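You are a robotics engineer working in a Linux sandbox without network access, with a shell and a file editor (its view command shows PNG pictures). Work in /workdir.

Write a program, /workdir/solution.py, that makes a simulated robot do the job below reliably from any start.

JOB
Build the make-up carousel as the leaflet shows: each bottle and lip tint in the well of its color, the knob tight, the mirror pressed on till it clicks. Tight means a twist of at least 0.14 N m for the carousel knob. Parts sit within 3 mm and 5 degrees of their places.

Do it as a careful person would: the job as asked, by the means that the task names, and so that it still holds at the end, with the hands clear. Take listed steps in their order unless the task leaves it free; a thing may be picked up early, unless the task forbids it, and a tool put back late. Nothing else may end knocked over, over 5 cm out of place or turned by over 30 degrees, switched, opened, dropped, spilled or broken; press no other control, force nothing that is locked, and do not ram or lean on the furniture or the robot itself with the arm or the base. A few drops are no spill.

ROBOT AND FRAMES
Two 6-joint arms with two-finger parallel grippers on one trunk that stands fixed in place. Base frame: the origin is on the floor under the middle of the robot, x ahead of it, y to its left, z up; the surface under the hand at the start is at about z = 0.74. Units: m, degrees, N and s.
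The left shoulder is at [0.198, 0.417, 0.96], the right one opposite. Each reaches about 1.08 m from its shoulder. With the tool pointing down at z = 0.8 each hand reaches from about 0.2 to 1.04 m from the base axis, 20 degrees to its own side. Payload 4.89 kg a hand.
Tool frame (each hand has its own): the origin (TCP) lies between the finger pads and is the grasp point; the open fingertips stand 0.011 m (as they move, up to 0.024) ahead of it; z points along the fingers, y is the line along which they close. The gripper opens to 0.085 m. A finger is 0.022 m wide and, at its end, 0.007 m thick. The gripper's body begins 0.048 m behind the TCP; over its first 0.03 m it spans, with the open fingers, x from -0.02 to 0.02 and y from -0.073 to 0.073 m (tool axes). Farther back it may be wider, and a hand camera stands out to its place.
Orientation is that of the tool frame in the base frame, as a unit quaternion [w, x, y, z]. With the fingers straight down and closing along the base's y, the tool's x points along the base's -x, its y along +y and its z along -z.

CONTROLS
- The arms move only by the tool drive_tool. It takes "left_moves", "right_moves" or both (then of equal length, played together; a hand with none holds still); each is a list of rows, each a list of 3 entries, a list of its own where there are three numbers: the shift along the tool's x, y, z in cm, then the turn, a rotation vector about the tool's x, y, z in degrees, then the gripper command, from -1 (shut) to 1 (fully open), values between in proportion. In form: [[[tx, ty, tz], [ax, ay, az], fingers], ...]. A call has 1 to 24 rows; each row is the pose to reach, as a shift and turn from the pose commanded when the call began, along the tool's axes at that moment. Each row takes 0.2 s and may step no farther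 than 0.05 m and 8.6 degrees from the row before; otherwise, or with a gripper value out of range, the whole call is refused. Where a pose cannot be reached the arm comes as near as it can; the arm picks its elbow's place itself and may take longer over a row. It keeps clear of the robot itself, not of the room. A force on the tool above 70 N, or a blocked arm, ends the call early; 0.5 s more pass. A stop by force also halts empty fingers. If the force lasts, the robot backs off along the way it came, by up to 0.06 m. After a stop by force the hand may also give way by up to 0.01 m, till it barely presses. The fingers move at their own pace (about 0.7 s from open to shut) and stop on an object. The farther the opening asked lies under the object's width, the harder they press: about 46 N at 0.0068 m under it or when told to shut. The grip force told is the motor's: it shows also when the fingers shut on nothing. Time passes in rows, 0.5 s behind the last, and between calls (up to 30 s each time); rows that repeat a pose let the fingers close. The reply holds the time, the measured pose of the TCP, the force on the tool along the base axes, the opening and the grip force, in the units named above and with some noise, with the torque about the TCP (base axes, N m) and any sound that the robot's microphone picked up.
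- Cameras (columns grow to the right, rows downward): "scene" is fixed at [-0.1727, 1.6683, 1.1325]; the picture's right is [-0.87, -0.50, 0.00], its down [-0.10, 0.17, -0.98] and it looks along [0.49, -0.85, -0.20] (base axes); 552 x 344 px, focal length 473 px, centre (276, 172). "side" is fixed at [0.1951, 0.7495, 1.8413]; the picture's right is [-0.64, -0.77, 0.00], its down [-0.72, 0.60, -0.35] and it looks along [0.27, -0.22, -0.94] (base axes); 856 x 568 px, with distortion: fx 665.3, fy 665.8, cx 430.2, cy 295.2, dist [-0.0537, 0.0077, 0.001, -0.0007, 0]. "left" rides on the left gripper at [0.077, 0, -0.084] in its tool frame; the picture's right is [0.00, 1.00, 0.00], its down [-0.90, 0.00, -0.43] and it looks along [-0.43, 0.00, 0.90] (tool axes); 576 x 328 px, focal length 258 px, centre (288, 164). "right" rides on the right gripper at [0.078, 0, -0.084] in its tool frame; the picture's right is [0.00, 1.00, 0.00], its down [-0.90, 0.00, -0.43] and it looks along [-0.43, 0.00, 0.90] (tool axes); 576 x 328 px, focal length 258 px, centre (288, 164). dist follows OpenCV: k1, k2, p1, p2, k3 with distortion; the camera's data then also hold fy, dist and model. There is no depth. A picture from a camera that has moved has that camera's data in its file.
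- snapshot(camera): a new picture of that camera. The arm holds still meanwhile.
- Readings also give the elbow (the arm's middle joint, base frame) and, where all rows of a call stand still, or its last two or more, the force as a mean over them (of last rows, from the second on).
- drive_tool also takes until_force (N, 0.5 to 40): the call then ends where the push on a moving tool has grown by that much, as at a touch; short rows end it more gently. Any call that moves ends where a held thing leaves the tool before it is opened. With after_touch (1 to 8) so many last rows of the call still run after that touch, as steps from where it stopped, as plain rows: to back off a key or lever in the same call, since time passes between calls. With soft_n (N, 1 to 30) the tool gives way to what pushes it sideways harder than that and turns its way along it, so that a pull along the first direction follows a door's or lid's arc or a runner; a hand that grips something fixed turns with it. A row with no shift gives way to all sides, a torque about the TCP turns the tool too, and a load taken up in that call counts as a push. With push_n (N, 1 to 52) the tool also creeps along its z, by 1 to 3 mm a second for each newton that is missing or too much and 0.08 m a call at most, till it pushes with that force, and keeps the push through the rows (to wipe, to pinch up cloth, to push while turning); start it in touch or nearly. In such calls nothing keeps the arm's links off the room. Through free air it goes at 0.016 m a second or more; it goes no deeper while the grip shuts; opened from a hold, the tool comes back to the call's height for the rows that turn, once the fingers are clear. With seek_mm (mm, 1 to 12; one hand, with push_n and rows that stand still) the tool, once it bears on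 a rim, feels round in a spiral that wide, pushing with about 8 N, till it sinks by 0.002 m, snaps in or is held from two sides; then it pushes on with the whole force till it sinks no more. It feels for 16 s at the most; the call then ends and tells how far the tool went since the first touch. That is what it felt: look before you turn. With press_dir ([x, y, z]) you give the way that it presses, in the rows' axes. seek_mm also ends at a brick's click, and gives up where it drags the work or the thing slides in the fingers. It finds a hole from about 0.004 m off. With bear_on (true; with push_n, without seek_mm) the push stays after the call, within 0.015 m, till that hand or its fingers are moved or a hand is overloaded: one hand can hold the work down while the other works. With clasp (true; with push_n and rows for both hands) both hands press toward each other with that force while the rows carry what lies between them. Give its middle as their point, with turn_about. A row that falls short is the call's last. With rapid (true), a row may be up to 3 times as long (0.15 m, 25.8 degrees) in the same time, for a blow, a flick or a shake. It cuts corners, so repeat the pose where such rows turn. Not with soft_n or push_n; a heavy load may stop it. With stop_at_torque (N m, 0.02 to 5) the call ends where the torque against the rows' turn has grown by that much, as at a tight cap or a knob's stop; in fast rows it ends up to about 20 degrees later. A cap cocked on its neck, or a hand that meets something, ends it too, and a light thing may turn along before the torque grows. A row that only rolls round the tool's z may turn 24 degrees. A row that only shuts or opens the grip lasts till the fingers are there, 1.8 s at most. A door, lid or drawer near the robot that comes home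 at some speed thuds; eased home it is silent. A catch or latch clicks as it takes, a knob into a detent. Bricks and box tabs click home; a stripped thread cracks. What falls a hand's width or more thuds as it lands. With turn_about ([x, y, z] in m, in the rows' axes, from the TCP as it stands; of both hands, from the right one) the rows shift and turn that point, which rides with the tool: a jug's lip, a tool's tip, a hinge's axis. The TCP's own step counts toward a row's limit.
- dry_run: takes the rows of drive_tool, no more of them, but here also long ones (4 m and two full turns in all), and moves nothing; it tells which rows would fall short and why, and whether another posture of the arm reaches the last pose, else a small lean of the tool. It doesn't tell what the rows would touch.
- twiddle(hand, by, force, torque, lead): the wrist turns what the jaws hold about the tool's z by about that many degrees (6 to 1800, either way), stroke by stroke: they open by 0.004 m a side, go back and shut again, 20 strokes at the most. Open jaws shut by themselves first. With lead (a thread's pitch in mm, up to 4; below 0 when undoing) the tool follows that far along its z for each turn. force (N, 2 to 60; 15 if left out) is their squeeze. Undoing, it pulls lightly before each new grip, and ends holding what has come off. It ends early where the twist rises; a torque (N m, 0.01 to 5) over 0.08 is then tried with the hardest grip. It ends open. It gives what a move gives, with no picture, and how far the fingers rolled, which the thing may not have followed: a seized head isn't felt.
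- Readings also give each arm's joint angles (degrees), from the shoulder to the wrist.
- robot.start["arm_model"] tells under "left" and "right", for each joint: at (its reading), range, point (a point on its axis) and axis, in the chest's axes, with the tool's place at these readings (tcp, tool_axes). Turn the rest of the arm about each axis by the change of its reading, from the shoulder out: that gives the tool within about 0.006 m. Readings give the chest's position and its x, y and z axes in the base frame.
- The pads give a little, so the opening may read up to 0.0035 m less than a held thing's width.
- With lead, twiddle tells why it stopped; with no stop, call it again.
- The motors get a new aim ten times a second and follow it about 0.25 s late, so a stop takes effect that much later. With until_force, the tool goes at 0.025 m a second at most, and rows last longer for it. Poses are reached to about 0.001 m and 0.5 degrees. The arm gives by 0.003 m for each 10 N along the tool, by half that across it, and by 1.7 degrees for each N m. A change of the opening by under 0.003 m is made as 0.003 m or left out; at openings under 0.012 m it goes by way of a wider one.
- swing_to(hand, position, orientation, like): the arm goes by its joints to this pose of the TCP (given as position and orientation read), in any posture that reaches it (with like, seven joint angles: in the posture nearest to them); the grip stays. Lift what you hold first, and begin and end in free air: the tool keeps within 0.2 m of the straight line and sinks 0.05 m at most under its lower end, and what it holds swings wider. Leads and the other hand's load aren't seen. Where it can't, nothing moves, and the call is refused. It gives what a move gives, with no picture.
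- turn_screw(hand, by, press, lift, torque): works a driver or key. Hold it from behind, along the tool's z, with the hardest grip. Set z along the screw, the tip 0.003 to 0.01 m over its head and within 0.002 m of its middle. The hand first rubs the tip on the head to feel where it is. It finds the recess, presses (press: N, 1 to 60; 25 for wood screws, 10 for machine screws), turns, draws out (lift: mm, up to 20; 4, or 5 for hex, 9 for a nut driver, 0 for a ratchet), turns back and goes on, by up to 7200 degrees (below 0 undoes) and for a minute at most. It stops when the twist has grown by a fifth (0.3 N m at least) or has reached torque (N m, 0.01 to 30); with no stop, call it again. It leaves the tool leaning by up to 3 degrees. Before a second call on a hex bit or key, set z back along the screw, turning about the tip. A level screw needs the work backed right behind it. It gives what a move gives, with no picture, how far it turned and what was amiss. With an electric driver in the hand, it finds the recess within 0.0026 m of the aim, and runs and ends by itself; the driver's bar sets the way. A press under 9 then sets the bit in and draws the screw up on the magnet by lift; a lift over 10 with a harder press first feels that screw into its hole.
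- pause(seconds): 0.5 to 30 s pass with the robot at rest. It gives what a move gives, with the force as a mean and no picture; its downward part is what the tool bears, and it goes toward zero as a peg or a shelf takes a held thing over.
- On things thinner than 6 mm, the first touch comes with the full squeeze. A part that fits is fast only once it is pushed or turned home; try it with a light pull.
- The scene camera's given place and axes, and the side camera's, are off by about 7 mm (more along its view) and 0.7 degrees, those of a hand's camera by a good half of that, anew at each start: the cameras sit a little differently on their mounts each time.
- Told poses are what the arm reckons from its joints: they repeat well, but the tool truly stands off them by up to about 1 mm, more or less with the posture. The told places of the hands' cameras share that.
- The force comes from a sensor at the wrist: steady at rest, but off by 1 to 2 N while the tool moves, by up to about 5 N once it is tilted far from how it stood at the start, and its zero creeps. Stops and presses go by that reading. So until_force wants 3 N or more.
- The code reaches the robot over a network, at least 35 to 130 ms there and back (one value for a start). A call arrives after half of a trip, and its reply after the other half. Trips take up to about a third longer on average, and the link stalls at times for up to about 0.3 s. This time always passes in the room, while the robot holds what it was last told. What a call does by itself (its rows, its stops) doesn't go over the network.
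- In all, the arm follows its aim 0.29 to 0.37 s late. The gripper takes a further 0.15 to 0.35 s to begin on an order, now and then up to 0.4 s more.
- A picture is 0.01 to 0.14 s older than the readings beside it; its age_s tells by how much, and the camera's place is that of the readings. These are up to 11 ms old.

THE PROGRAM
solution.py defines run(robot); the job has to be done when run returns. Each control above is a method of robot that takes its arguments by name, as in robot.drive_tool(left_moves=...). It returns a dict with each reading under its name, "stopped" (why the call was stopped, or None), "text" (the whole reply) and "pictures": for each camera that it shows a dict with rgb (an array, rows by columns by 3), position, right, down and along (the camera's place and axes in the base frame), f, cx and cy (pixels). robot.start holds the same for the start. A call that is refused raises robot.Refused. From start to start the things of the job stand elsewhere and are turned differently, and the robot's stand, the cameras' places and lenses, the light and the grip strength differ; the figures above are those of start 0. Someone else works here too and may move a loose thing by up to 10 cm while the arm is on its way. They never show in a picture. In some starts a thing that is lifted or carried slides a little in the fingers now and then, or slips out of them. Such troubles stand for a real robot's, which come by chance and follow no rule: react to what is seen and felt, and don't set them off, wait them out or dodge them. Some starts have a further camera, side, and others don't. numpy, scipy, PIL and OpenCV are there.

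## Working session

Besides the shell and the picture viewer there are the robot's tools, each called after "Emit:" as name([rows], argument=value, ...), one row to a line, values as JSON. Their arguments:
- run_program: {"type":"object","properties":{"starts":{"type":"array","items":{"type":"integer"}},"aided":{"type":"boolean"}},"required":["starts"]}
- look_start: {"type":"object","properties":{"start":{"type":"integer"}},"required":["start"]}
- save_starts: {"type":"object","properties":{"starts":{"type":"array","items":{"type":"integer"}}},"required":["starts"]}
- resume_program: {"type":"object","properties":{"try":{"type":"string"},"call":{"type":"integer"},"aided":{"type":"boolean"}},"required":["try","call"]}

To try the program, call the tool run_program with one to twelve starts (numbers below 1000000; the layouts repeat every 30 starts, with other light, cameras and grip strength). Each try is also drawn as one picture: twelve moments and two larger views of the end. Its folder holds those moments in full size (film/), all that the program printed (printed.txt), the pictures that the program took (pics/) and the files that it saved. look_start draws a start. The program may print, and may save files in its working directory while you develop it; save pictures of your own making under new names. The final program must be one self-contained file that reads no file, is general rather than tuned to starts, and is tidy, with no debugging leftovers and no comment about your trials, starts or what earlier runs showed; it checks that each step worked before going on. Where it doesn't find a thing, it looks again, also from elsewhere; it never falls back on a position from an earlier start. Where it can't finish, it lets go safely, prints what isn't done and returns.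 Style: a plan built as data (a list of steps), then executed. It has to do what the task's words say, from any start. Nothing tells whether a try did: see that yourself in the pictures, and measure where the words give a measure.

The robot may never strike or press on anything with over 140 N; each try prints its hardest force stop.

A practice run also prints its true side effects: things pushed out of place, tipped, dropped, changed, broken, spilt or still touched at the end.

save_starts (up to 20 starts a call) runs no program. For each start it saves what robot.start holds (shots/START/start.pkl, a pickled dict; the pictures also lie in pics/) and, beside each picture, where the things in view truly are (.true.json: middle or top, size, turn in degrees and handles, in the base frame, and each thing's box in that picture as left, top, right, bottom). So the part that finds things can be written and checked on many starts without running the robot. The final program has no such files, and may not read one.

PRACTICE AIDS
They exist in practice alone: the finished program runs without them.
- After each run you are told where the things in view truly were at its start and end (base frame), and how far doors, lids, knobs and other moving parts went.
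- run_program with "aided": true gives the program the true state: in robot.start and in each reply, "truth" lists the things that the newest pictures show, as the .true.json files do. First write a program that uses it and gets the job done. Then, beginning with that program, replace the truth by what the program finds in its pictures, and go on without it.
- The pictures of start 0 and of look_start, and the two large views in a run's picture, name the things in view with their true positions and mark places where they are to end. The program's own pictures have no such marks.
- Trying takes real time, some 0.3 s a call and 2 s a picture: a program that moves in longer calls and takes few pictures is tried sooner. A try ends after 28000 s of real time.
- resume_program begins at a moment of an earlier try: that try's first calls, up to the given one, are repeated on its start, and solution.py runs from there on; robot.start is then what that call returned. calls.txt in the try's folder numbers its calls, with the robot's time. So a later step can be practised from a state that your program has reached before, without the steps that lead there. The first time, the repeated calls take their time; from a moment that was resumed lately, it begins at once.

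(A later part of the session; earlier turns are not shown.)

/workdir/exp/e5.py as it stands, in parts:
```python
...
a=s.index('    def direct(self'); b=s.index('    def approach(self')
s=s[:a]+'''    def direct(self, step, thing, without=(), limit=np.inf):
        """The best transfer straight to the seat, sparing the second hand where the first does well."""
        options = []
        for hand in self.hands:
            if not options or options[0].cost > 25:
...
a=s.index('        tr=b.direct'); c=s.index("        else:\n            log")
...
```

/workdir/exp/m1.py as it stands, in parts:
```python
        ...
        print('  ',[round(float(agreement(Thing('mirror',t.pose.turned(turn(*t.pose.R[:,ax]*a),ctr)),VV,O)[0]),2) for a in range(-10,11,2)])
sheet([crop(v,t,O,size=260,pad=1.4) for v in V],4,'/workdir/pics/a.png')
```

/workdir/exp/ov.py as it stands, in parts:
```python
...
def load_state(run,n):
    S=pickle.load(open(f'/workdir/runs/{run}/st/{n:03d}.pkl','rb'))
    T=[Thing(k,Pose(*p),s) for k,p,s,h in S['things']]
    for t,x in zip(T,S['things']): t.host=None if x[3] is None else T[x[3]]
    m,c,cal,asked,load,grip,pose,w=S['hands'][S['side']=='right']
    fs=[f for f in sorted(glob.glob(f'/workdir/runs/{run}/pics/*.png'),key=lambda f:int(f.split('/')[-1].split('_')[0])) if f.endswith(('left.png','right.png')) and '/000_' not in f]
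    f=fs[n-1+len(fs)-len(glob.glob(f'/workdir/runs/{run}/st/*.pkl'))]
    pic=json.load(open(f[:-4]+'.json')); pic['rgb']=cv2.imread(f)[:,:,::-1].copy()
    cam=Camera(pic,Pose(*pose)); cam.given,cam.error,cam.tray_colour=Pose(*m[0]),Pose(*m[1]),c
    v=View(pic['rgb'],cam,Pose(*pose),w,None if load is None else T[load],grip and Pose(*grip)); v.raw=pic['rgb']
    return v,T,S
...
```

Emit:
run_program(starts=[120,121,122,123,124,125,126,127,128,129], aided=false)

```text
start 120: the program ran to its end; ended at 2084 s after 1265 calls; force stops 0; side effects: none; picture: runs/043_start120/film.png
truly, at the start (base frame, m): carousel foot middle [0.484, 0.51, 0.829], turned -90.0 degrees; turntable bearing middle [0.34, 0.683, 0.752], turned 145.0 degrees; large carousel tier middle [0.495, 0.815, 0.765], turned 176.0 degrees; carousel divider middle [0.455, 0.165, 0.773], turned -90.0 degrees; carousel divider middle [0.491, 0.165, 0.773], turned -90.0 degrees; carousel divider middle [0.527, 0.165, 0.773], turned -90.0 degrees; carousel divider middle [0.563, 0.165, 0.773], turned -90.0 degrees; red nail lacquer middle [0.367, 0.375, 0.779], turned -21.0 degrees; teal nail lacquer middle [0.314, 0.765, 0.779], turned -95.0 degrees; yellow nail lacquer middle [0.446, 0.351, 0.779], turned 84.0 degrees; blue nail lacquer middle [0.335, 0.834, 0.779], turned 4.0 degrees; carousel spacer middle [0.336, 0.26, 0.771], turned -168.0 degrees; small carousel tier middle [0.534, 0.33, 0.767], turned -90.0 degrees; pink lip tint middle [0.306, 0.167, 0.781], turned -139.0 degrees; orange lip tint middle [0.369, 0.583, 0.781], turned 164.0 degrees; purple lip tint middle [0.274, 0.58, 0.773], turned -145.0 degrees
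truly, at the end (base frame, m): carousel foot middle [0.484, 0.51, 0.829], turned -90.0 degrees; turntable bearing middle [0.484, 0.51, 0.772], turned 117.0 degrees; large carousel tier middle [0.483, 0.51, 0.794], turned 179.0 degrees; carousel divider middle [0.426, 0.511, 0.807], turned -1.0 degrees; carousel divider middle [0.483, 0.454, 0.807], turned 89.0 degrees; carousel divider middle [0.54, 0.51, 0.807], turned -1.0 degrees; carousel divider middle [0.486, 0.567, 0.807], turned -91.0 degrees; red nail lacquer middle [0.436, 0.465, 0.813], turned -6.0 degrees; teal nail lacquer middle [0.529, 0.464, 0.813], turned -153.0 degrees; yellow nail lacquer middle [0.529, 0.556, 0.813], turned 99.0 degrees; blue nail lacquer middle [0.438, 0.557, 0.813], turned -60.0 degrees; carousel spacer middle [0.483, 0.51, 0.834], turned 149.0 degrees; small carousel tier middle [0.484, 0.511, 0.876], turned 178.0 degrees; pink lip tint middle [0.446, 0.513, 0.895], turned -96.0 degrees; orange lip tint middle [0.482, 0.473, 0.895], turned 71.0 degrees; purple lip tint middle [0.522, 0.509, 0.895], turned -176.0 degrees
Trying again: the knob has slipped out of the fingers.
The knob is tight at 0.22 N m.
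Trying again: the orange tint is no longer where it was.
Trying again: something is in the way of the mirror.
Trying again: something is in the way of the mirror.
Trying again: the mirror is not on its seat.
Trying again: something is in the way of the mirror.
Trying again: the mirror is not on its seat.
Trying again: the carousel is no longer where it was.
Trying again: the carousel is nowhere to be seen.
Trying again: the carousel is nowhere to be seen.
Trying again: the carousel is nowhere to be seen.
Stopping: the mirror could not be put in its place. Not done: mirror.

start 121: the program ran to its end; ended at 1130 s after 785 calls; force stops 0; side effects: none; picture: runs/043_start121/film.png
truly, at the start (base frame, m): carousel foot middle [0.774, 0.16, 0.829], turned -135.0 degrees; turntable bearing middle [0.735, 0.388, 0.752], turned -163.0 degrees; large carousel tier middle [0.95, 0.315, 0.765], turned -135.0 degrees; carousel divider middle [0.509, -0.064, 0.773], turned -135.0 degrees; carousel divider middle [0.535, -0.089, 0.773], turned -135.0 degrees; carousel divider middle [0.56, -0.115, 0.773], turned -135.0 degrees; carousel divider middle [0.585, -0.14, 0.773], turned -135.0 degrees; red nail lacquer middle [0.675, 0.244, 0.779], turned 154.0 degrees; teal nail lacquer middle [0.887, 0.516, 0.779], turned 167.0 degrees; yellow nail lacquer middle [0.716, 0.283, 0.779], turned -133.0 degrees; blue nail lacquer middle [0.876, 0.439, 0.779], turned -135.0 degrees; carousel spacer middle [0.561, 0.006, 0.771], turned -160.0 degrees; small carousel tier middle [0.682, -0.003, 0.767], turned -135.0 degrees; pink lip tint middle [0.387, 0.017, 0.781], turned 138.0 degrees; orange lip tint middle [0.615, 0.273, 0.781], turned 146.0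 degrees; purple lip tint middle [0.438, 0.074, 0.781], turned -111.0 degrees
truly, at the end (base frame, m): carousel foot middle [0.774, 0.159, 0.829], turned -135.0 degrees; turntable bearing middle [0.774, 0.159, 0.772], turned 165.0 degrees; large carousel tier middle [0.774, 0.159, 0.794], turned -136.0 degrees; carousel divider middle [0.733, 0.119, 0.807], turned -136.0 degrees; carousel divider middle [0.814, 0.118, 0.807], turned 134.0 degrees; carousel divider middle [0.815, 0.199, 0.807], turned 45.0 degrees; carousel divider middle [0.734, 0.2, 0.807], turned 135.0 degrees; red nail lacquer middle [0.773, 0.094, 0.813], turned 122.0 degrees; teal nail lacquer middle [0.839, 0.158, 0.813], turned 137.0 degrees; yellow nail lacquer middle [0.774, 0.224, 0.813], turned -164.0 degrees; blue nail lacquer middle [0.708, 0.16, 0.813], turned -165.0 degrees; carousel spacer middle [0.774, 0.159, 0.834], turned -130.0 degrees; small carousel tier middle [0.774, 0.159, 0.876], turned -137.0 degrees; pink lip tint middle [0.746, 0.133, 0.895], turned -163.0 degrees; orange lip tint middle [0.8, 0.132, 0.895], turned 114.0 degrees; purple lip tint middle [0.802, 0.185, 0.895], turned -36.0 degrees
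The knob is tight at 0.22 N m.
The carousel is built, and the mirror has clicked.

start 122: the program ran to its end; ended at 1311 s after 888 calls; force stops 0; side effects: none; picture: runs/043_start122/film.png
truly, at the start (base frame, m): carousel foot middle [0.774, -0.052, 0.829], turned -135.0 degrees; turntable bearing middle [0.721, 0.139, 0.752], turned 104.0 degrees; large carousel tier middle [0.95, 0.103, 0.765], turned -135.0 degrees; carousel divider middle [0.509, -0.276, 0.773], turned -135.0 degrees; carousel divider middle [0.535, -0.301, 0.773], turned -135.0 degrees; carousel divider middle [0.56, -0.327, 0.773], turned -135.0 degrees; carousel divider middle [0.585, -0.352, 0.773], turned -135.0 degrees; red nail lacquer middle [0.617, 0.066, 0.779], turned -177.0 degrees; teal nail lacquer middle [0.836, 0.267, 0.779], turned 142.0 degrees; yellow nail lacquer middle [0.518, -0.042, 0.779], turned 142.0 degrees; blue nail lacquer middle [0.948, 0.283, 0.779], turned -61.0 degrees; carousel spacer middle [0.595, -0.032, 0.771], turned -103.0 degrees; small carousel tier middle [0.66, -0.185, 0.767], turned 135.0 degrees; pink lip tint middle [0.537, 0.008, 0.773], turned 105.0 degrees; orange lip tint middle [0.697, 0.078, 0.781], turned -144.0 degrees; purple lip tint middle [0.68, 0.026, 0.781], turned 50.0 degrees
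truly, at the end (base frame, m): carousel foot middle [0.773, -0.053, 0.829], turned -135.0 degrees; turntable bearing middle [0.773, -0.053, 0.772], turned 149.0 degrees; large carousel tier middle [0.774, -0.053, 0.794], turned -133.0 degrees; carousel divider middle [0.735, -0.095, 0.807], turned 47.0 degrees; carousel divider middle [0.815, -0.091, 0.807], turned -43.0 degrees; carousel divider middle [0.813, -0.011, 0.807], turned -132.0 degrees; carousel divider middle [0.733, -0.015, 0.807], turned 137.0 degrees; red nail lacquer middle [0.776, -0.118, 0.813], turned 154.0 degrees; teal nail lacquer middle [0.839, -0.051, 0.813], turned 114.0 degrees; yellow nail lacquer middle [0.772, 0.012, 0.813], turned 144.0 degrees; blue nail lacquer middle [0.71, -0.055, 0.813], turned -90.0 degrees; carousel spacer middle [0.773, -0.053, 0.834], turned -67.0 degrees; small carousel tier middle [0.774, -0.053, 0.876], turned -133.0 degrees; pink lip tint middle [0.748, -0.081, 0.895], turned 168.0 degrees; orange lip tint middle [0.801, -0.079, 0.895], turned -127.0 degrees; purple lip tint middle [0.8, -0.026, 0.895], turned 98.0 degrees
Trying again: the divider is not on its seat.
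The knob is tight at 0.25 N m.
The carousel is built, and the mirror has clicked.

start 123: the program ran to its end; ended at 2002 s after 1301 calls; force stops 0; side effects: none; picture: runs/043_start123/film.png
truly, at the start (base frame, m): carousel foot middle [0.484, 0.46, 0.829], turned -90.0 degrees; turntable bearing middle [0.304, 0.601, 0.752], turned -18.0 degrees; large carousel tier middle [0.499, 0.695, 0.765], turned -90.0 degrees; carousel divider middle [0.455, 0.115, 0.773], turned -90.0 degrees; carousel divider middle [0.491, 0.115, 0.773], turned -90.0 degrees; carousel divider middle [0.527, 0.115, 0.773], turned -90.0 degrees; carousel divider middle [0.563, 0.115, 0.773], turned -90.0 degrees; red nail lacquer middle [0.326, 0.348, 0.779], turned -33.0 degrees; teal nail lacquer middle [0.297, 0.677, 0.779], turned 103.0 degrees; yellow nail lacquer middle [0.368, 0.221, 0.779], turned -43.0 degrees; blue nail lacquer middle [0.338, 0.78, 0.779], turned -176.0 degrees; carousel spacer middle [0.422, 0.21, 0.771], turned -176.0 degrees; small carousel tier middle [0.534, 0.28, 0.767], turned -90.0 degrees; pink lip tint middle [0.349, 0.411, 0.781], turned -149.0 degrees; orange lip tint middle [0.289, 0.418, 0.781], turned -59.0 degrees; purple lip tint middle [0.373, 0.589, 0.781], turned 74.0 degrees
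truly, at the end (base frame, m): carousel foot middle [0.482, 0.462, 0.829], turned -93.0 degrees; turntable bearing middle [0.482, 0.462, 0.772], turned -41.0 degrees; large carousel tier middle [0.482, 0.463, 0.794], turned -90.0 degrees; carousel divider middle [0.48, 0.407, 0.812], turned 89.0 degrees; carousel divider middle [0.539, 0.464, 0.807], turned 0.0 degrees; carousel divider middle [0.482, 0.52, 0.807], turned -90.0 degrees; carousel divider middle [0.426, 0.465, 0.807], turned 180.0 degrees; red nail lacquer middle [0.491, 0.164, 0.762], turned 86.0 degrees; teal nail lacquer middle [0.539, 0.48, 0.801], turned 89.0 degrees; yellow nail lacquer middle [0.41, 0.497, 0.796], turned 55.0 degrees; blue nail lacquer middle [0.454, 0.33, 0.762], turned -30.0 degrees; carousel spacer middle [0.482, 0.462, 0.834], turned -158.0 degrees; small carousel tier middle [0.482, 0.463, 0.876], turned -109.0 degrees; pink lip tint middle [0.55, 0.306, 0.757], turned -167.0 degrees; orange lip tint middle [0.415, 0.628, 0.757], turned -122.0 degrees; purple lip tint middle [0.417, 0.688, 0.757], turned 168.0 degrees
The knob is tight at 0.24 N m.
Trying again: something is in the way of the mirror.
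Trying again: the mirror is not on its seat.
Trying again: the carousel is no longer where it was.
Trying again: the mirror is no longer where it was.
Trying again: the mirror is nowhere to be seen.
Trying again: the mirror is nowhere to be seen.
Trying again: the mirror is nowhere to be seen.
Trying again: the mirror is nowhere to be seen.
Trying again: the mirror is nowhere to be seen.
Stopping: the mirror could not be put in its place. Not done: mirror.

start 124: the program ran to its end; ended at 1233 s after 818 calls; force stops 0; side effects: none; picture: runs/043_start124/film.png
truly, at the start (base frame, m): carousel foot middle [0.745, 0.026, 0.829], turned 85.0 degrees; turntable bearing middle [0.767, 0.216, 0.752], turned -135.0 degrees; large carousel tier middle [0.95, 0.174, 0.765], turned -135.0 degrees; carousel divider middle [0.509, -0.205, 0.773], turned -135.0 degrees; carousel divider middle [0.535, -0.231, 0.773], turned -135.0 degrees; carousel divider middle [0.56, -0.256, 0.773], turned -135.0 degrees; carousel divider middle [0.585, -0.281, 0.773], turned -135.0 degrees; red nail lacquer middle [0.525, -0.021, 0.779], turned -62.0 degrees; teal nail lacquer middle [0.853, 0.262, 0.779], turned 90.0 degrees; yellow nail lacquer middle [0.566, 0.091, 0.779], turned -4.0 degrees; blue nail lacquer middle [0.858, 0.322, 0.779], turned 134.0 degrees; carousel spacer middle [0.407, -0.074, 0.771], turned 168.0 degrees; small carousel tier middle [0.647, -0.166, 0.767], turned -34.0 degrees; pink lip tint middle [0.576, -0.001, 0.781], turned 10.0 degrees; orange lip tint middle [0.626, 0.105, 0.781], turned 60.0 degrees; purple lip tint middle [0.603, 0.145, 0.773], turned 34.0 degrees
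truly, at the end (base frame, m): carousel foot middle [0.744, 0.026, 0.829], turned 85.0 degrees; turntable bearing middle [0.744, 0.026, 0.772], turned -150.0 degrees; large carousel tier middle [0.744, 0.026, 0.794], turned -135.0 degrees; carousel divider middle [0.704, -0.014, 0.807], turned -135.0 degrees; carousel divider middle [0.784, -0.014, 0.807], turned 135.0 degrees; carousel divider middle [0.784, 0.066, 0.807], turned 46.0 degrees; carousel divider middle [0.704, 0.066, 0.807], turned -45.0 degrees; red nail lacquer middle [0.744, -0.039, 0.813], turned -62.0 degrees; teal nail lacquer middle [0.809, 0.026, 0.813], turned 75.0 degrees; yellow nail lacquer middle [0.744, 0.091, 0.813], turned -18.0 degrees; blue nail lacquer middle [0.679, 0.025, 0.813], turned 120.0 degrees; carousel spacer middle [0.745, 0.026, 0.834], turned -148.0 degrees; small carousel tier middle [0.744, 0.026, 0.876], turned -136.0 degrees; pink lip tint middle [0.717, 0.0, 0.895], turned 70.0 degrees; orange lip tint middle [0.771, -0.001, 0.895], turned 44.0 degrees; purple lip tint middle [0.771, 0.053, 0.895], turned 93.0 degrees
Trying again: the fingers have missed the large tier.
The knob is tight at 0.23 N m.
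The carousel is built, and the mirror has clicked.

start 125: the program ran to its end; ended at 1246 s after 844 calls; force stops 0; side effects: none; picture: runs/043_start125/film.png
truly, at the start (base frame, m): carousel foot middle [0.774, -0.047, 0.829], turned -135.0 degrees; turntable bearing middle [0.754, 0.125, 0.752], turned -67.0 degrees; large carousel tier middle [0.951, 0.108, 0.765], turned -135.0 degrees; carousel divider middle [0.509, -0.27, 0.773], turned -135.0 degrees; carousel divider middle [0.534, -0.296, 0.773], turned -135.0 degrees; carousel divider middle [0.56, -0.321, 0.773], turned -135.0 degrees; carousel divider middle [0.585, -0.347, 0.773], turned -135.0 degrees; red nail lacquer middle [0.528, -0.059, 0.779], turned 161.0 degrees; teal nail lacquer middle [0.844, 0.17, 0.779], turned 138.0 degrees; yellow nail lacquer middle [0.489, -0.114, 0.779], turned 77.0 degrees; blue nail lacquer middle [0.888, 0.259, 0.779], turned 69.0 degrees; carousel spacer middle [0.571, 0.078, 0.752], turned -137.0 degrees; small carousel tier middle [0.681, -0.21, 0.767], turned -135.0 degrees; pink lip tint middle [0.407, -0.175, 0.781], turned 12.0 degrees; orange lip tint middle [0.624, -0.089, 0.781], turned 123.0 degrees; purple lip tint middle [0.692, 0.095, 0.781], turned -143.0 degrees
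truly, at the end (base frame, m): carousel foot middle [0.774, -0.047, 0.829], turned -135.0 degrees; turntable bearing middle [0.774, -0.047, 0.772], turned -98.0 degrees; large carousel tier middle [0.774, -0.047, 0.794], turned -130.0 degrees; carousel divider middle [0.73, -0.01, 0.807], turned -39.0 degrees; carousel divider middle [0.738, -0.091, 0.807], turned 51.0 degrees; carousel divider middle [0.817, -0.083, 0.807], turned -39.0 degrees; carousel divider middle [0.81, -0.003, 0.807], turned 50.0 degrees; red nail lacquer middle [0.781, -0.112, 0.813], turned 152.0 degrees; teal nail lacquer middle [0.839, -0.041, 0.813], turned 129.0 degrees; yellow nail lacquer middle [0.768, 0.018, 0.813], turned 97.0 degrees; blue nail lacquer middle [0.71, -0.053, 0.813], turned 48.0 degrees; carousel spacer middle [0.773, -0.047, 0.834], turned 127.0 degrees; small carousel tier middle [0.774, -0.047, 0.876], turned -130.0 degrees; pink lip tint middle [0.749, -0.077, 0.895], turned 79.0 degrees; orange lip tint middle [0.803, -0.071, 0.895], turned 128.0 degrees; purple lip tint middle [0.798, -0.019, 0.895], turned -93.0 degrees
Trying again: the divider has slipped out of the fingers.
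The knob is tight at 0.24 N m.
The carousel is built, and the mirror has clicked.

start 126: the program ran to its end; ended at 959 s after 447 calls; force stops 0; side effects: none; picture: runs/043_start126/film.png
truly, at the start (base frame, m): carousel foot middle [0.774, -0.052, 0.829], turned -135.0 degrees; turntable bearing middle [0.748, 0.122, 0.752], turned -36.0 degrees; large carousel tier middle [0.95, 0.103, 0.765], turned -135.0 degrees; carousel divider middle [0.509, -0.276, 0.773], turned -135.0 degrees; carousel divider middle [0.535, -0.301, 0.773], turned -135.0 degrees; carousel divider middle [0.56, -0.327, 0.773], turned -135.0 degrees; carousel divider middle [0.585, -0.352, 0.773], turned -135.0 degrees; red nail lacquer middle [0.646, -0.09, 0.779], turned -42.0 degrees; teal nail lacquer middle [0.777, 0.227, 0.779], turned 168.0 degrees; yellow nail lacquer middle [0.645, 0.099, 0.779], turned -143.0 degrees; blue nail lacquer middle [0.849, 0.206, 0.779], turned -138.0 degrees; carousel spacer middle [0.593, 0.033, 0.771], turned -30.0 degrees; small carousel tier middle [0.648, -0.252, 0.767], turned 164.0 degrees; pink lip tint middle [0.486, -0.165, 0.781], turned -40.0 degrees; orange lip tint middle [0.533, 0.047, 0.749], turned -143.0 degrees; purple lip tint middle [0.462, -0.114, 0.781], turned 150.0 degrees
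truly, at the end (base frame, m): carousel foot middle [0.774, -0.052, 0.829], turned -135.0 degrees; turntable bearing middle [0.774, -0.053, 0.772], turned -66.0 degrees; large carousel tier middle [0.774, -0.052, 0.794], turned -134.0 degrees; carousel divider middle [0.734, -0.093, 0.807], turned 46.0 degrees; carousel divider middle [0.814, -0.091, 0.807], turned -44.0 degrees; carousel divider middle [0.56, -0.327, 0.773], turned -135.0 degrees; carousel divider middle [0.586, -0.352, 0.773], turned -135.0 degrees; red nail lacquer middle [0.391, -0.192, 0.779], turned -57.0 degrees; teal nail lacquer middle [0.653, 0.068, 0.779], turned 153.0 degrees; yellow nail lacquer middle [0.682, -0.228, 0.779], turned -173.0 degrees; blue nail lacquer middle [0.83, 0.132, 0.779], turned -153.0 degrees; carousel spacer middle [0.894, 0.225, 0.771], turned 0.0 degrees; small carousel tier middle [0.575, -0.066, 0.767], turned -180.0 degrees; pink lip tint middle [0.803, 0.223, 0.781], turned 3.0 degrees; orange lip tint middle [1.085, 0.179, 0.781], turned 90.0 degrees; purple lip tint middle [0.462, -0.114, 0.781], turned 150.0 degrees
Stopping: the divider could not be put in its place. Not done: divider, divider, red bottle, teal bottle, yellow bottle, blue bottle, spacer, small tier, washer, knob, pink tint, orange tint, purple tint, brown tint, mirror.

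start 127: the program ran to its end; ended at 1218 s after 803 calls; force stops 0; side effects: none; picture: runs/043_start127/film.png
truly, at the start (base frame, m): carousel foot middle [0.809, 0.054, 0.829], turned -135.0 degrees; turntable bearing middle [0.782, 0.314, 0.752], turned -51.0 degrees; large carousel tier middle [0.986, 0.209, 0.765], turned -135.0 degrees; carousel divider middle [0.544, -0.17, 0.773], turned -135.0 degrees; carousel divider middle [0.57, -0.195, 0.773], turned -135.0 degrees; carousel divider middle [0.595, -0.221, 0.773], turned -135.0 degrees; carousel divider middle [0.621, -0.246, 0.773], turned -135.0 degrees; red nail lacquer middle [0.741, 0.16, 0.779], turned -92.0 degrees; teal nail lacquer middle [0.887, 0.381, 0.779], turned 5.0 degrees; yellow nail lacquer middle [0.66, 0.139, 0.779], turned 19.0 degrees; blue nail lacquer middle [1.007, 0.362, 0.779], turned 64.0 degrees; carousel spacer middle [0.461, -0.05, 0.771], turned -48.0 degrees; small carousel tier middle [0.717, -0.109, 0.767], turned -135.0 degrees; pink lip tint middle [0.553, 0.14, 0.749], turned 47.0 degrees; orange lip tint middle [0.739, 0.255, 0.781], turned 127.0 degrees; purple lip tint middle [0.515, -0.026, 0.781], turned -169.0 degrees
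truly, at the end (base frame, m): carousel foot middle [0.809, 0.053, 0.829], turned -135.0 degrees; turntable bearing middle [0.809, 0.053, 0.772], turned 68.0 degrees; large carousel tier middle [0.809, 0.053, 0.794], turned -135.0 degrees; carousel divider middle [0.769, 0.012, 0.807], turned -135.0 degrees; carousel divider middle [0.85, 0.012, 0.807], turned 135.0 degrees; carousel divider middle [0.849, 0.093, 0.807], turned 45.0 degrees; carousel divider middle [0.769, 0.093, 0.807], turned -45.0 degrees; red nail lacquer middle [0.809, -0.012, 0.813], turned -93.0 degrees; teal nail lacquer middle [0.875, 0.052, 0.813], turned -9.0 degrees; yellow nail lacquer middle [0.809, 0.117, 0.813], turned 5.0 degrees; blue nail lacquer middle [0.745, 0.053, 0.813], turned 48.0 degrees; carousel spacer middle [0.81, 0.053, 0.834], turned -22.0 degrees; small carousel tier middle [0.81, 0.053, 0.876], turned -133.0 degrees; pink lip tint middle [0.784, 0.026, 0.895], turned -137.0 degrees; orange lip tint middle [0.838, 0.028, 0.895], turned 104.0 degrees; purple lip tint middle [0.836, 0.08, 0.895], turned -91.0 degrees
The knob is tight at 0.23 N m.
The carousel is built, and the mirror has clicked.

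start 128: the program ran to its end; ended at 1403 s after 943 calls; force stops 0; side effects: none; picture: runs/043_start128/film.png
truly, at the start (base frame, m): carousel foot middle [0.434, 0.51, 0.829], turned -90.0 degrees; turntable bearing middle [0.302, 0.636, 0.752], turned 8.0 degrees; large carousel tier middle [0.449, 0.745, 0.765], turned -90.0 degrees; carousel divider middle [0.405, 0.165, 0.773], turned -90.0 degrees; carousel divider middle [0.441, 0.165, 0.773], turned -90.0 degrees; carousel divider middle [0.477, 0.165, 0.773], turned -90.0 degrees; carousel divider middle [0.513, 0.165, 0.773], turned -90.0 degrees; red nail lacquer middle [0.288, 0.491, 0.779], turned 134.0 degrees; teal nail lacquer middle [0.261, 0.8, 0.779], turned -142.0 degrees; yellow nail lacquer middle [0.246, 0.224, 0.779], turned 90.0 degrees; blue nail lacquer middle [0.28, 0.871, 0.779], turned 157.0 degrees; carousel spacer middle [0.196, 0.402, 0.752], turned 85.0 degrees; small carousel tier middle [0.495, 0.342, 0.767], turned -105.0 degrees; pink lip tint middle [0.357, 0.253, 0.781], turned 83.0 degrees; orange lip tint middle [0.248, 0.576, 0.781], turned -178.0 degrees; purple lip tint middle [0.358, 0.342, 0.781], turned 102.0 degrees
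truly, at the end (base frame, m): carousel foot middle [0.432, 0.509, 0.829], turned -90.0 degrees; turntable bearing middle [0.432, 0.509, 0.772], turned -8.0 degrees; large carousel tier middle [0.431, 0.509, 0.794], turned -91.0 degrees; carousel divider middle [0.431, 0.453, 0.807], turned 89.0 degrees; carousel divider middle [0.488, 0.509, 0.807], turned -1.0 degrees; carousel divider middle [0.432, 0.567, 0.807], turned -91.0 degrees; carousel divider middle [0.375, 0.51, 0.807], turned -1.0 degrees; red nail lacquer middle [0.477, 0.463, 0.813], turned 118.0 degrees; teal nail lacquer middle [0.477, 0.555, 0.813], turned 172.0 degrees; yellow nail lacquer middle [0.386, 0.557, 0.813], turned 165.0 degrees; blue nail lacquer middle [0.385, 0.465, 0.813], turned 111.0 degrees; carousel spacer middle [0.431, 0.509, 0.834], turned -25.0 degrees; small carousel tier middle [0.432, 0.509, 0.876], turned -95.0 degrees; pink lip tint middle [0.429, 0.471, 0.895], turned 155.0 degrees; orange lip tint middle [0.47, 0.506, 0.895], turned 131.0 degrees; purple lip tint middle [0.435, 0.547, 0.895], turned 165.0 degrees
The knob is tight at 0.24 N m.
Trying again: the left arm fell short: stopped in row 17 (left hand): the arm was blocked (forearm on something outside); the commanded pose is now the measured one.
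Trying again: the left arm fell short: stopped in row 18 (left hand): the arm was blocked (forearm on something outside); the commanded pose is now the measured one.
Trying again: the left arm fell short: stopped in row 17 (left hand): the arm was blocked (forearm on something outside); the commanded pose is now the measured one.
Trying again: the left arm fell short: stopped in row 18 (left hand): the arm was blocked (forearm on something outside); the commanded pose is now the measured one.
Trying again: the left arm fell short: stopped in row 17 (left hand): the arm was blocked (forearm on something outside); the commanded pose is now the measured one.
Trying again: the left arm fell short: stopped in row 17 (left hand): the arm was blocked (forearm on something outside); the commanded pose is now the measured one.
Trying again: the left arm fell short: stopped in row 17 (left hand): the arm was blocked (forearm on something outside); the commanded pose is now the measured one.
Trying again: the left arm fell short: stopped in row 17 (left hand): the arm was blocked (forearm on something outside); the commanded pose is now the measured one.
Trying again: the left arm fell short: stopped in row 17 (left hand): the arm was blocked (forearm on something outside); the commanded pose is now the measured one.
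Stopping: the mirror could not be put in its place. Not done: mirror.

start 129: the program ran to its end; ended at 1208 s after 828 calls; force stops 0; side effects: none; picture: runs/043_start129/film.png
truly, at the start (base frame, m): carousel foot middle [0.758, 0.175, 0.829], turned 114.0 degrees; turntable bearing middle [0.767, 0.358, 0.752], turned -135.0 degrees; large carousel tier middle [0.95, 0.315, 0.765], turned -135.0 degrees; carousel divider middle [0.509, -0.064, 0.773], turned -135.0 degrees; carousel divider middle [0.535, -0.089, 0.773], turned -135.0 degrees; carousel divider middle [0.56, -0.115, 0.773], turned -135.0 degrees; carousel divider middle [0.585, -0.14, 0.773], turned -135.0 degrees; red nail lacquer middle [0.584, 0.137, 0.779], turned -4.0 degrees; teal nail lacquer middle [0.784, 0.422, 0.779], turned 2.0 degrees; yellow nail lacquer middle [0.523, 0.151, 0.779], turned 129.0 degrees; blue nail lacquer middle [0.844, 0.445, 0.779], turned -99.0 degrees; carousel spacer middle [0.583, 0.308, 0.752], turned 45.0 degrees; small carousel tier middle [0.637, -0.025, 0.767], turned -24.0 degrees; pink lip tint middle [0.596, 0.19, 0.781], turned 77.0 degrees; orange lip tint middle [0.451, 0.168, 0.749], turned 38.0 degrees; purple lip tint middle [0.673, 0.328, 0.781], turned -3.0 degrees
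truly, at the end (base frame, m): carousel foot middle [0.758, 0.176, 0.829], turned 113.0 degrees; turntable bearing middle [0.758, 0.176, 0.772], turned -172.0 degrees; large carousel tier middle [0.758, 0.175, 0.794], turned -135.0 degrees; carousel divider middle [0.717, 0.135, 0.807], turned -135.0 degrees; carousel divider middle [0.798, 0.136, 0.807], turned 135.0 degrees; carousel divider middle [0.797, 0.216, 0.807], turned 46.0 degrees; carousel divider middle [0.717, 0.216, 0.807], turned 135.0 degrees; red nail lacquer middle [0.758, 0.111, 0.813], turned -19.0 degrees; teal nail lacquer middle [0.823, 0.176, 0.813], turned -28.0 degrees; yellow nail lacquer middle [0.757, 0.24, 0.813], turned 114.0 degrees; blue nail lacquer middle [0.693, 0.175, 0.813], turned -129.0 degrees; carousel spacer middle [0.758, 0.176, 0.834], turned 172.0 degrees; small carousel tier middle [0.758, 0.176, 0.876], turned -135.0 degrees; pink lip tint middle [0.731, 0.149, 0.895], turned 122.0 degrees; orange lip tint middle [0.785, 0.149, 0.895], turned -15.0 degrees; purple lip tint middle [0.785, 0.203, 0.895], turned 42.0 degrees
The knob is tight at 0.26 N m.
Trying again: the mirror has slipped out of the fingers.
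The carousel is built, and the mirror has clicked.
```

View /workdir/runs/043_start123/film.png

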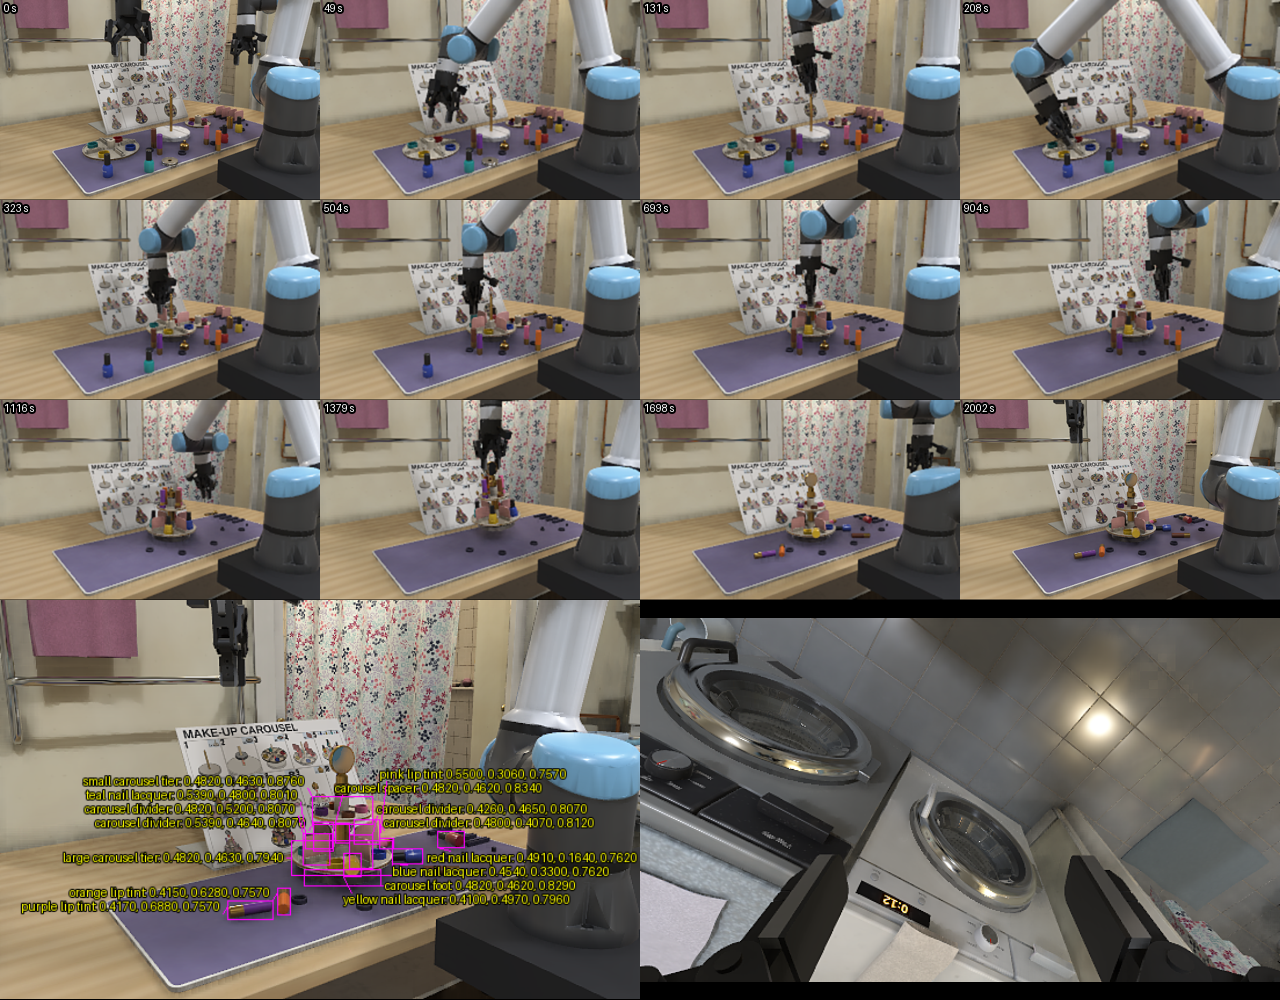

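```bash
cd /workdir; ls runs/043_start123 runs/043_start123/pics | head -20; ls runs/043_start123/pics | wc -l; head -c 600 runs/043_start123/calls.txt; cat runs/043_start123/pics/$(ls runs/043_start123/pics | tail -2 | head -1) | head -c 600; cat src/c_gripper.py
```

```text
runs/043_start123:
calls.txt
film
film.png
pics
printed.txt
solution.py

runs/043_start123/pics:
000_left.json
000_left.png
000_right.json
000_right.png
000_scene.json
000_scene.png
000_side.json
000_side.png
007_left.json
007_left.png
011_left.json
814
1 0.1 s dry_run
2 5.2 s drive_tool
3 7.3 s drive_tool
4 7.4 s dry_run
5 9.7 s drive_tool
6 9.8 s snapshot
7 9.9 s dry_run
8 13.5 s drive_tool
9 13.6 s snapshot
10 13.8 s dry_run
11 16.3 s drive_tool
12 16.4 s snapshot
13 16.5 s dry_run
14 18.6 s drive_tool
15 18.7 s snapshot
16 18.8 s dry_run
17 20.9 s drive_tool
18 21.0 s snapshot
19 21.1 s dry_run
20 23.2 s drive_tool
21 23.3 s snapshot
22 23.4 s dry_run
23 25.3 s drive_tool
24 25.4 s snapshot
25 25.5 s dry_run
26 27.6 s drive_tool
27 27.6 s snapshot
28 27.8 s dry_run
29 29.9 s drive_tool
30 29.9 s snapshot
31 30.0 s dry_run
32 32.0 s drive_{"position": [0.4093, 0.459, 1.1008], "right": [-0.0194, 0.9998, -0.0029], "down": [0.9024, 0.0187, 0.4306], "along": [0.4305, 0.0057, -0.9026], "f": 257.5, "cx": 288.0, "cy": 164.0, "age_s": 0.021}# ---------------------------------------------------------------------------
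# The gripper's shape and the arm's kinematics
# ---------------------------------------------------------------------------

FULL_OPENING = 0.085
CAMERA_ON_TOOL = Pose([0.077, 0.0, -0.084],
                      np.array([[0, 1, 0], unit([-0.903, 0, -0.43]), unit([-0.43, 0, 0.903])]).T)


def tool_axes(heading, lean=0.0):
    """Fingers down, the camera looking toward heading; lean tips the fingers that way too."""
    return turn(z=heading) @ np.diag([-1.0, 1.0, -1.0]) @ turn(y=-lean)


def heading_of(axes):
    return bearing_of(axes[:, 1]) - 90.0


def tip_reach(opening):
    """How far the fingertips stand ahead of the TCP."""
    return float(np.sqrt(0.057 ** 2 - (opening / 2 - 0.0055) ** 2)) - 0.033


def link(start, end, width, thickness):
    """A bar between two points (y, z) of the plane in which the fingers move."""
    along = np.subtract(end, start)
    frame = Pose(np.array([0, *start]) * MM, turn(x=-np.degrees(np.arctan2(*along))))
    return box((-width / 2, width / 2), (-thickness / 2, thickness / 2),
               (-3, np.linalg.norm(along) + 3), frame=frame)


def finger_pads(opening):
    face, tip = opening / 2 / MM, tip_reach(opening) / MM
    return [box((-11, 11), (side * face, side * (face + 7)), (tip - 37.5, tip))
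            for side in (-1, 1)]


def gripper_pieces(opening):
    face, tip = opening / 2 / MM, tip_reach(opening) / MM
    elbow = 56 + 0.25 * face, -63 - 0.55 * face
    pieces = finger_pads(opening) + [
        box((-19, 19), (-30, 30), (-100, -48)),
        box((-14, 14), (-62, 62), (-100, -62)),
        cylinder(39, -290, -99),
        box((-54, -30), (-17, 17), (-122, -83)),
        box((-14, 14), (-14, 14), (-29, -2), frame=CAMERA_ON_TOOL),
        box((35, 75), (-7, 7), (-125, -101))]
    for side in (-1, 1):
        pieces += [
            box((-10, 10), (side * (face + 7), side * (face + 14)), (tip - 45, tip - 7)),
            box((-15, 15), (side * (face + 2), side * (face + 31)), (tip - 55, tip - 40)),
            link((side * elbow[0], elbow[1]), (side * (face + 25), tip - 47), 30, 14),
            link((side * 13.5, -78), (side * (face + 8), tip - 45), 38, 12)]
    return pieces


class Kinematics:
    """Closed-form inverse kinematics of one arm, with its elbow up and its wrist outward."""
    UPPER_ARM, FOREARM, OFFSET, WRIST, TOOL = 0.425, 0.392, 0.134, 0.1, 0.242
    NEAREST = 0.29
    # Beyond the upper end of the wrist's yaw the open fingers would touch the arm.
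    ELBOW_RANGE, YAW_RANGE, PITCH_RANGE, ROLL_RANGE = (14.0, 156.0), (25.0, 142.0), 260.0, 168.0

    def __init__(self, start, side):
        model = start["arm_model"][side]
        self.base = np.add(model["point"][0], start["chest position"])
        self.sense = model["axis"][0][2]

    def wrist_centre(self, pose):
        return pose.p - self.TOOL * pose.axis

    def solve(self, pose):
        """How near a pose lies to the arm's limits (0 at ease, 1 and more beyond them), the roll of the
        wrist there in degrees, and the places of the wrist's three joints."""
        wrist = self.wrist_centre(pose) - self.base
        radius = np.hypot(wrist[..., 0], wrist[..., 1])
        swing = np.arctan2(wrist[..., 1], wrist[..., 0]) - self.sense * np.arcsin(np.minimum(self.OFFSET / radius, 1))
        out = np.stack([np.cos(swing), np.sin(swing), 0 * swing], -1)
        left = np.cross(UP, out)
        hinge = unit(np.cross(pose.axis, left))
        reach = wrist - self.WRIST * hinge
        x, z = dot(reach, out), reach[..., 2]
        elbow = np.arccos(np.clip((x * x + z * z - self.UPPER_ARM ** 2 - self.FOREARM ** 2)
                                  / (2 * self.UPPER_ARM * self.FOREARM), -1, 1))
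        lift = np.arctan2(x, z) - np.arctan2(self.FOREARM * np.sin(elbow),
                                             self.UPPER_ARM + self.FOREARM * np.cos(elbow))
        elbow, pitch, yaw, roll = np.degrees([
            elbow, lift + elbow - np.arctan2(-hinge[..., 2], dot(hinge, out)),
            np.arccos(np.clip(self.sense * dot(pose.axis, left), -1, 1)),
            self.sense * np.arctan2(dot(pose.R[..., 1], hinge), -dot(pose.R[..., 0], hinge))])
        spare = np.min([(elbow - self.ELBOW_RANGE[0]) / 25, (self.ELBOW_RANGE[1] - elbow) / 8,
                        (yaw - self.YAW_RANGE[0]) / 20, (self.YAW_RANGE[1] - yaw) / 12, (self.PITCH_RANGE - pitch) / 5,
                        (self.ROLL_RANGE - np.abs(roll)) / 25, (radius - self.NEAREST) / 0.04], 0)
        joints = self.base + np.stack([reach - self.sense * self.OFFSET * left, reach, wrist], -2)
        return np.maximum(1 - spare, 0.0), roll, joints
```

```bash
cd /workdir && cat > exp/ms.py <<'E'
"""montage of raw pics: ms.py RUN t0 t1 cols scale [every]"""
import sys, glob, os, cv2, numpy as np
run, t0, t1, cols, sc = sys.argv[1], float(sys.argv[2]), float(sys.argv[3]), int(sys.argv[4]), float(sys.argv[5])
ev = int(sys.argv[6]) if len(sys.argv) > 6 else 1
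T = {int(l.split()[0]): float(l.split()[1]) for l in open(f'/workdir/runs/{run}/calls.txt')}
ims = []
for f in sorted(glob.glob(f'/workdir/runs/{run}/pics/*.png'), key=lambda f: int(os.path.basename(f).split('_')[0])):
    n = int(os.path.basename(f).split('_')[0])
    if n and t0 <= T.get(n - 1, -1) <= t1: ims.append((n, f))
out = []
for n, f in ims[::ev]:
    im = cv2.resize(cv2.imread(f), None, fx=sc, fy=sc, interpolation=cv2.INTER_AREA)
    cv2.putText(im, '%d %s %.0fs' % (n, os.path.basename(f).split('_')[1][0], T[n - 1]), (3, 12), 0, 0.4, (0, 255, 255), 1); out.append(im)
print(len(out))
out += [out[0] * 0] * (-len(out) % cols)
cv2.imwrite('/workdir/pics/a.png', np.vstack([np.hstack(out[i:i + cols]) for i in range(0, len(out), cols)]))
E
python exp/ms.py 043_start123 1130 1400 6 0.45
```

```text
50
```

View /workdir/pics/a.png

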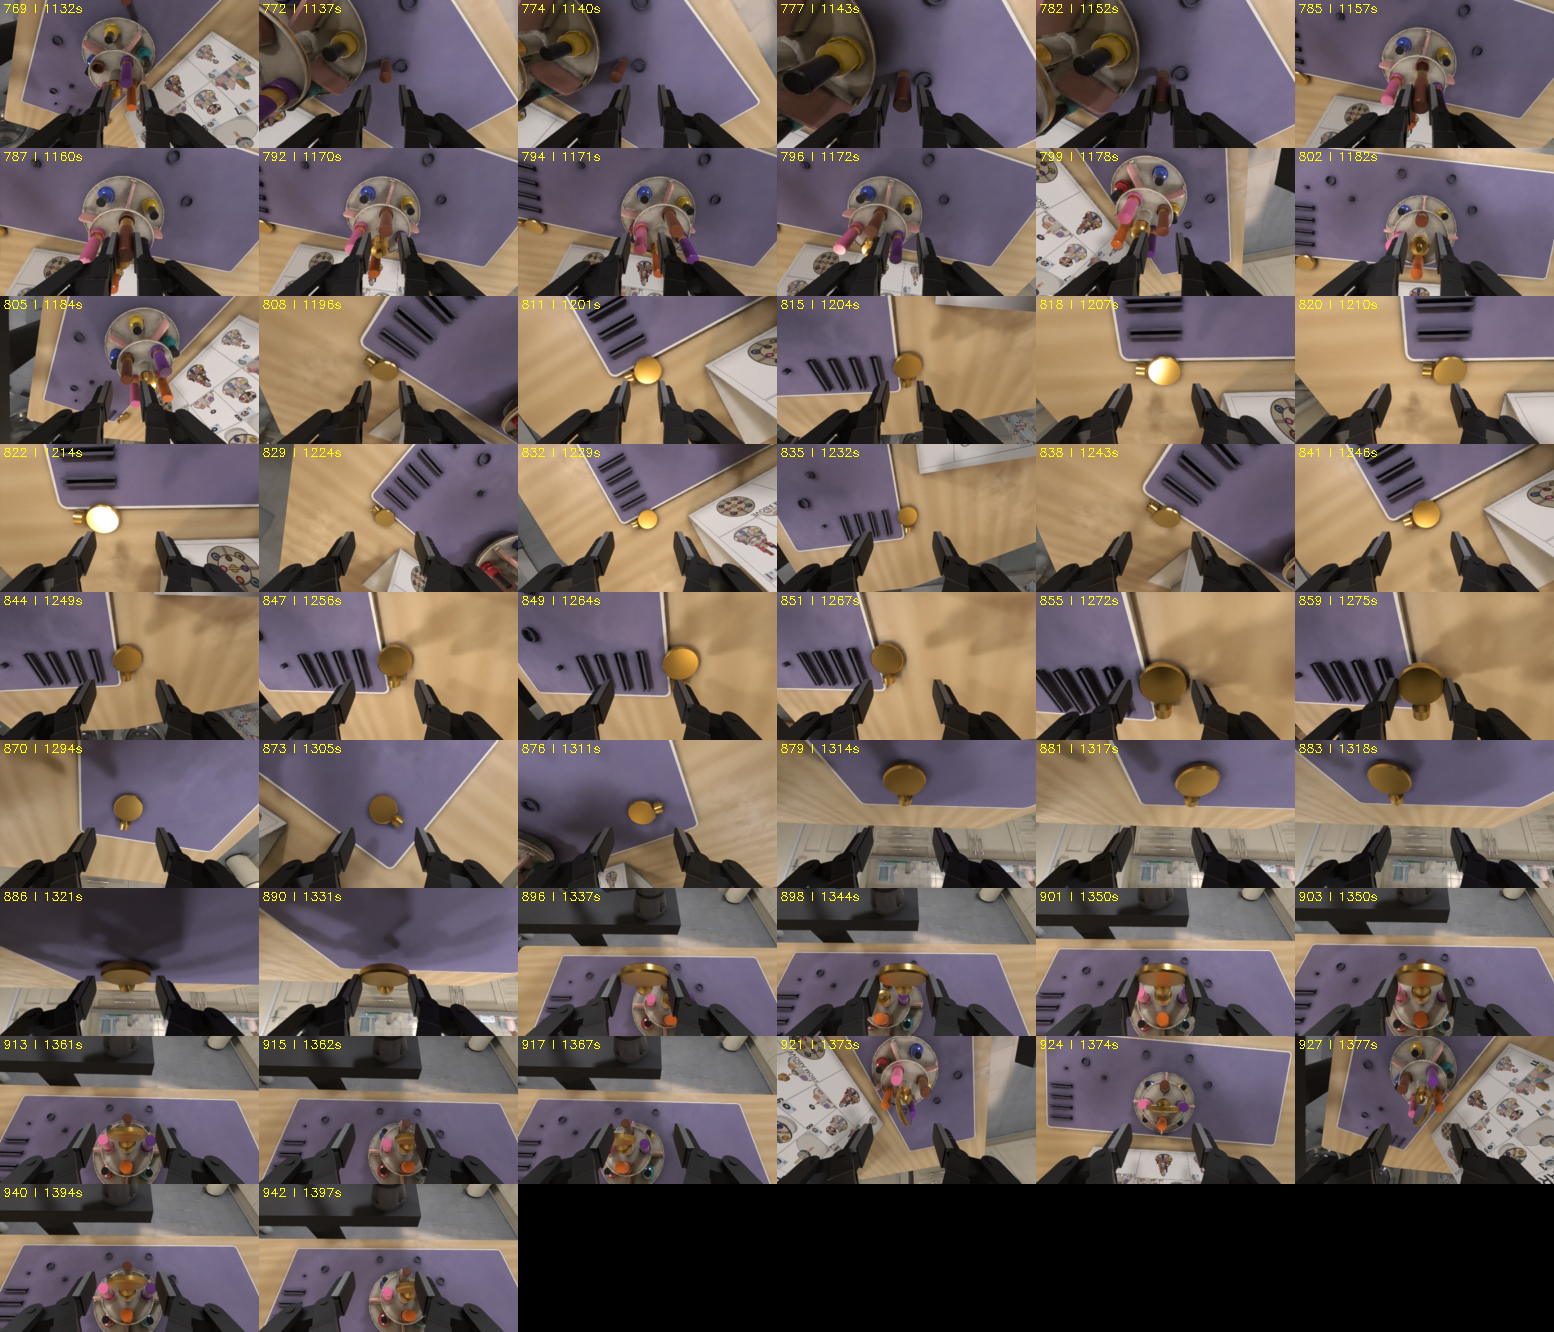

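```bash
cd /workdir && python exp/ms.py 043_start123 1398 1560 6 0.42; sed -n '902,942p' runs/043_start123/calls.txt | awk '{printf "%s:%s:%s ", $1,$2,substr($4,1,3)}'; ls runs/043_start123/film
```

```text
25
902:1349.8:dry 903:1352.8:dri 904:1352.8:sna 905:1352.9:dry 906:1355.9:dri 907:1355.9:sna 908:1357.0:dry 909:1359.6:dri 910:1359.6:sna 911:1360.8:dri 912:1360.8:sna 913:1362.4:dri 914:1362.5:sna 915:1364.2:dri 916:1367.3:dri 917:1367.3:sna 918:1369.2:dri 919:1371.4:dri 920:1372.9:dri 921:1373.0:sna 922:1373.2:dry 923:1374.4:dri 924:1375.5:dri 925:1375.6:sna 926:1377.2:dri 927:1377.2:sna 928:1378.5:dri 929:1378.6:sna 930:1383.7:dri 931:1383.8:dry 932:1385.1:dri 933:1387.4:dri 934:1389.4:dri 935:1390.7:dri 936:1392.2:dri 937:1393.2:dri 938:1394.3:dri 939:1394.4:dry 940:1397.3:dri 941:1397.4:sna 942:1397.5:dry 00_0s.png
01_49s.png
02_131s.png
03_208s.png
04_323s.png
05_504s.png
06_693s.png
07_904s.png
08_1116s.png
09_1379s.png
10_1698s.png
11_2002s.png
```

View /workdir/pics/a.png

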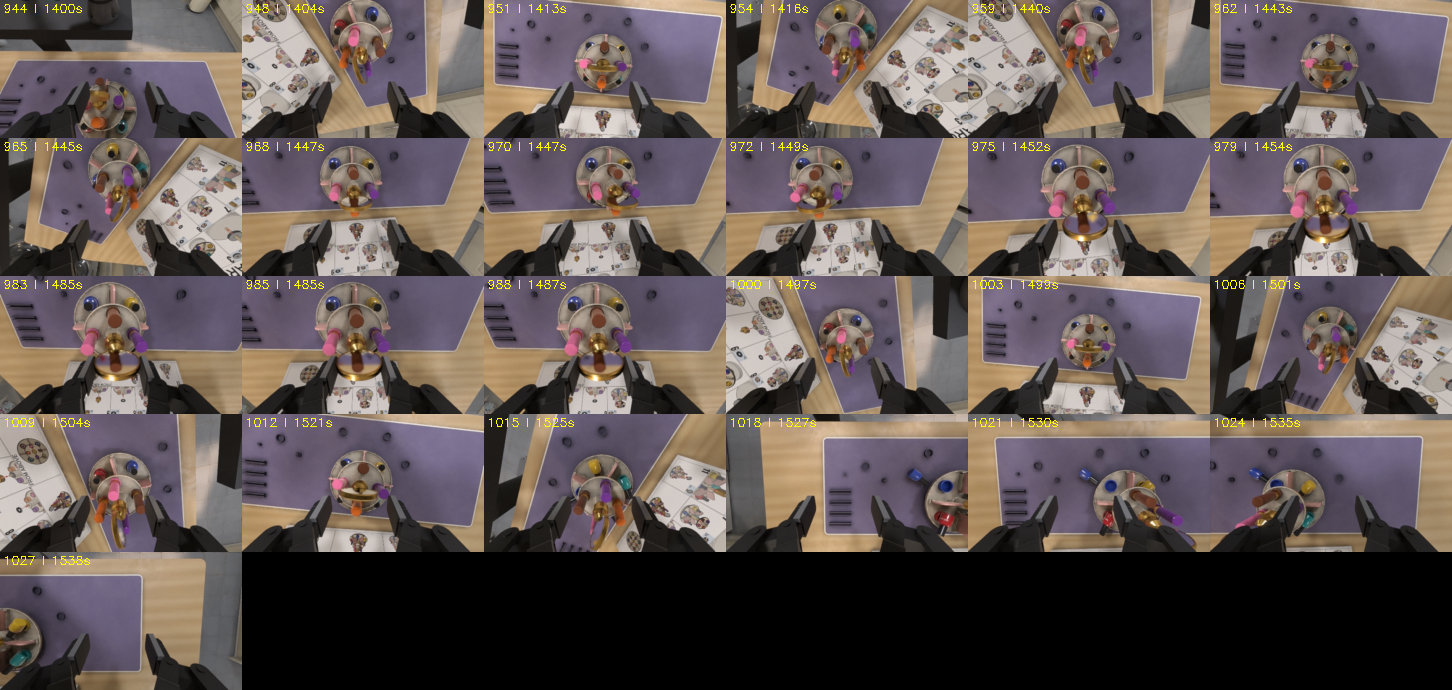

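```bash
cd /workdir && python exp/ms.py 043_start120 1330 2084 8 0.33 2 && cp pics/a.png pics/b.png
```

```text
60
```

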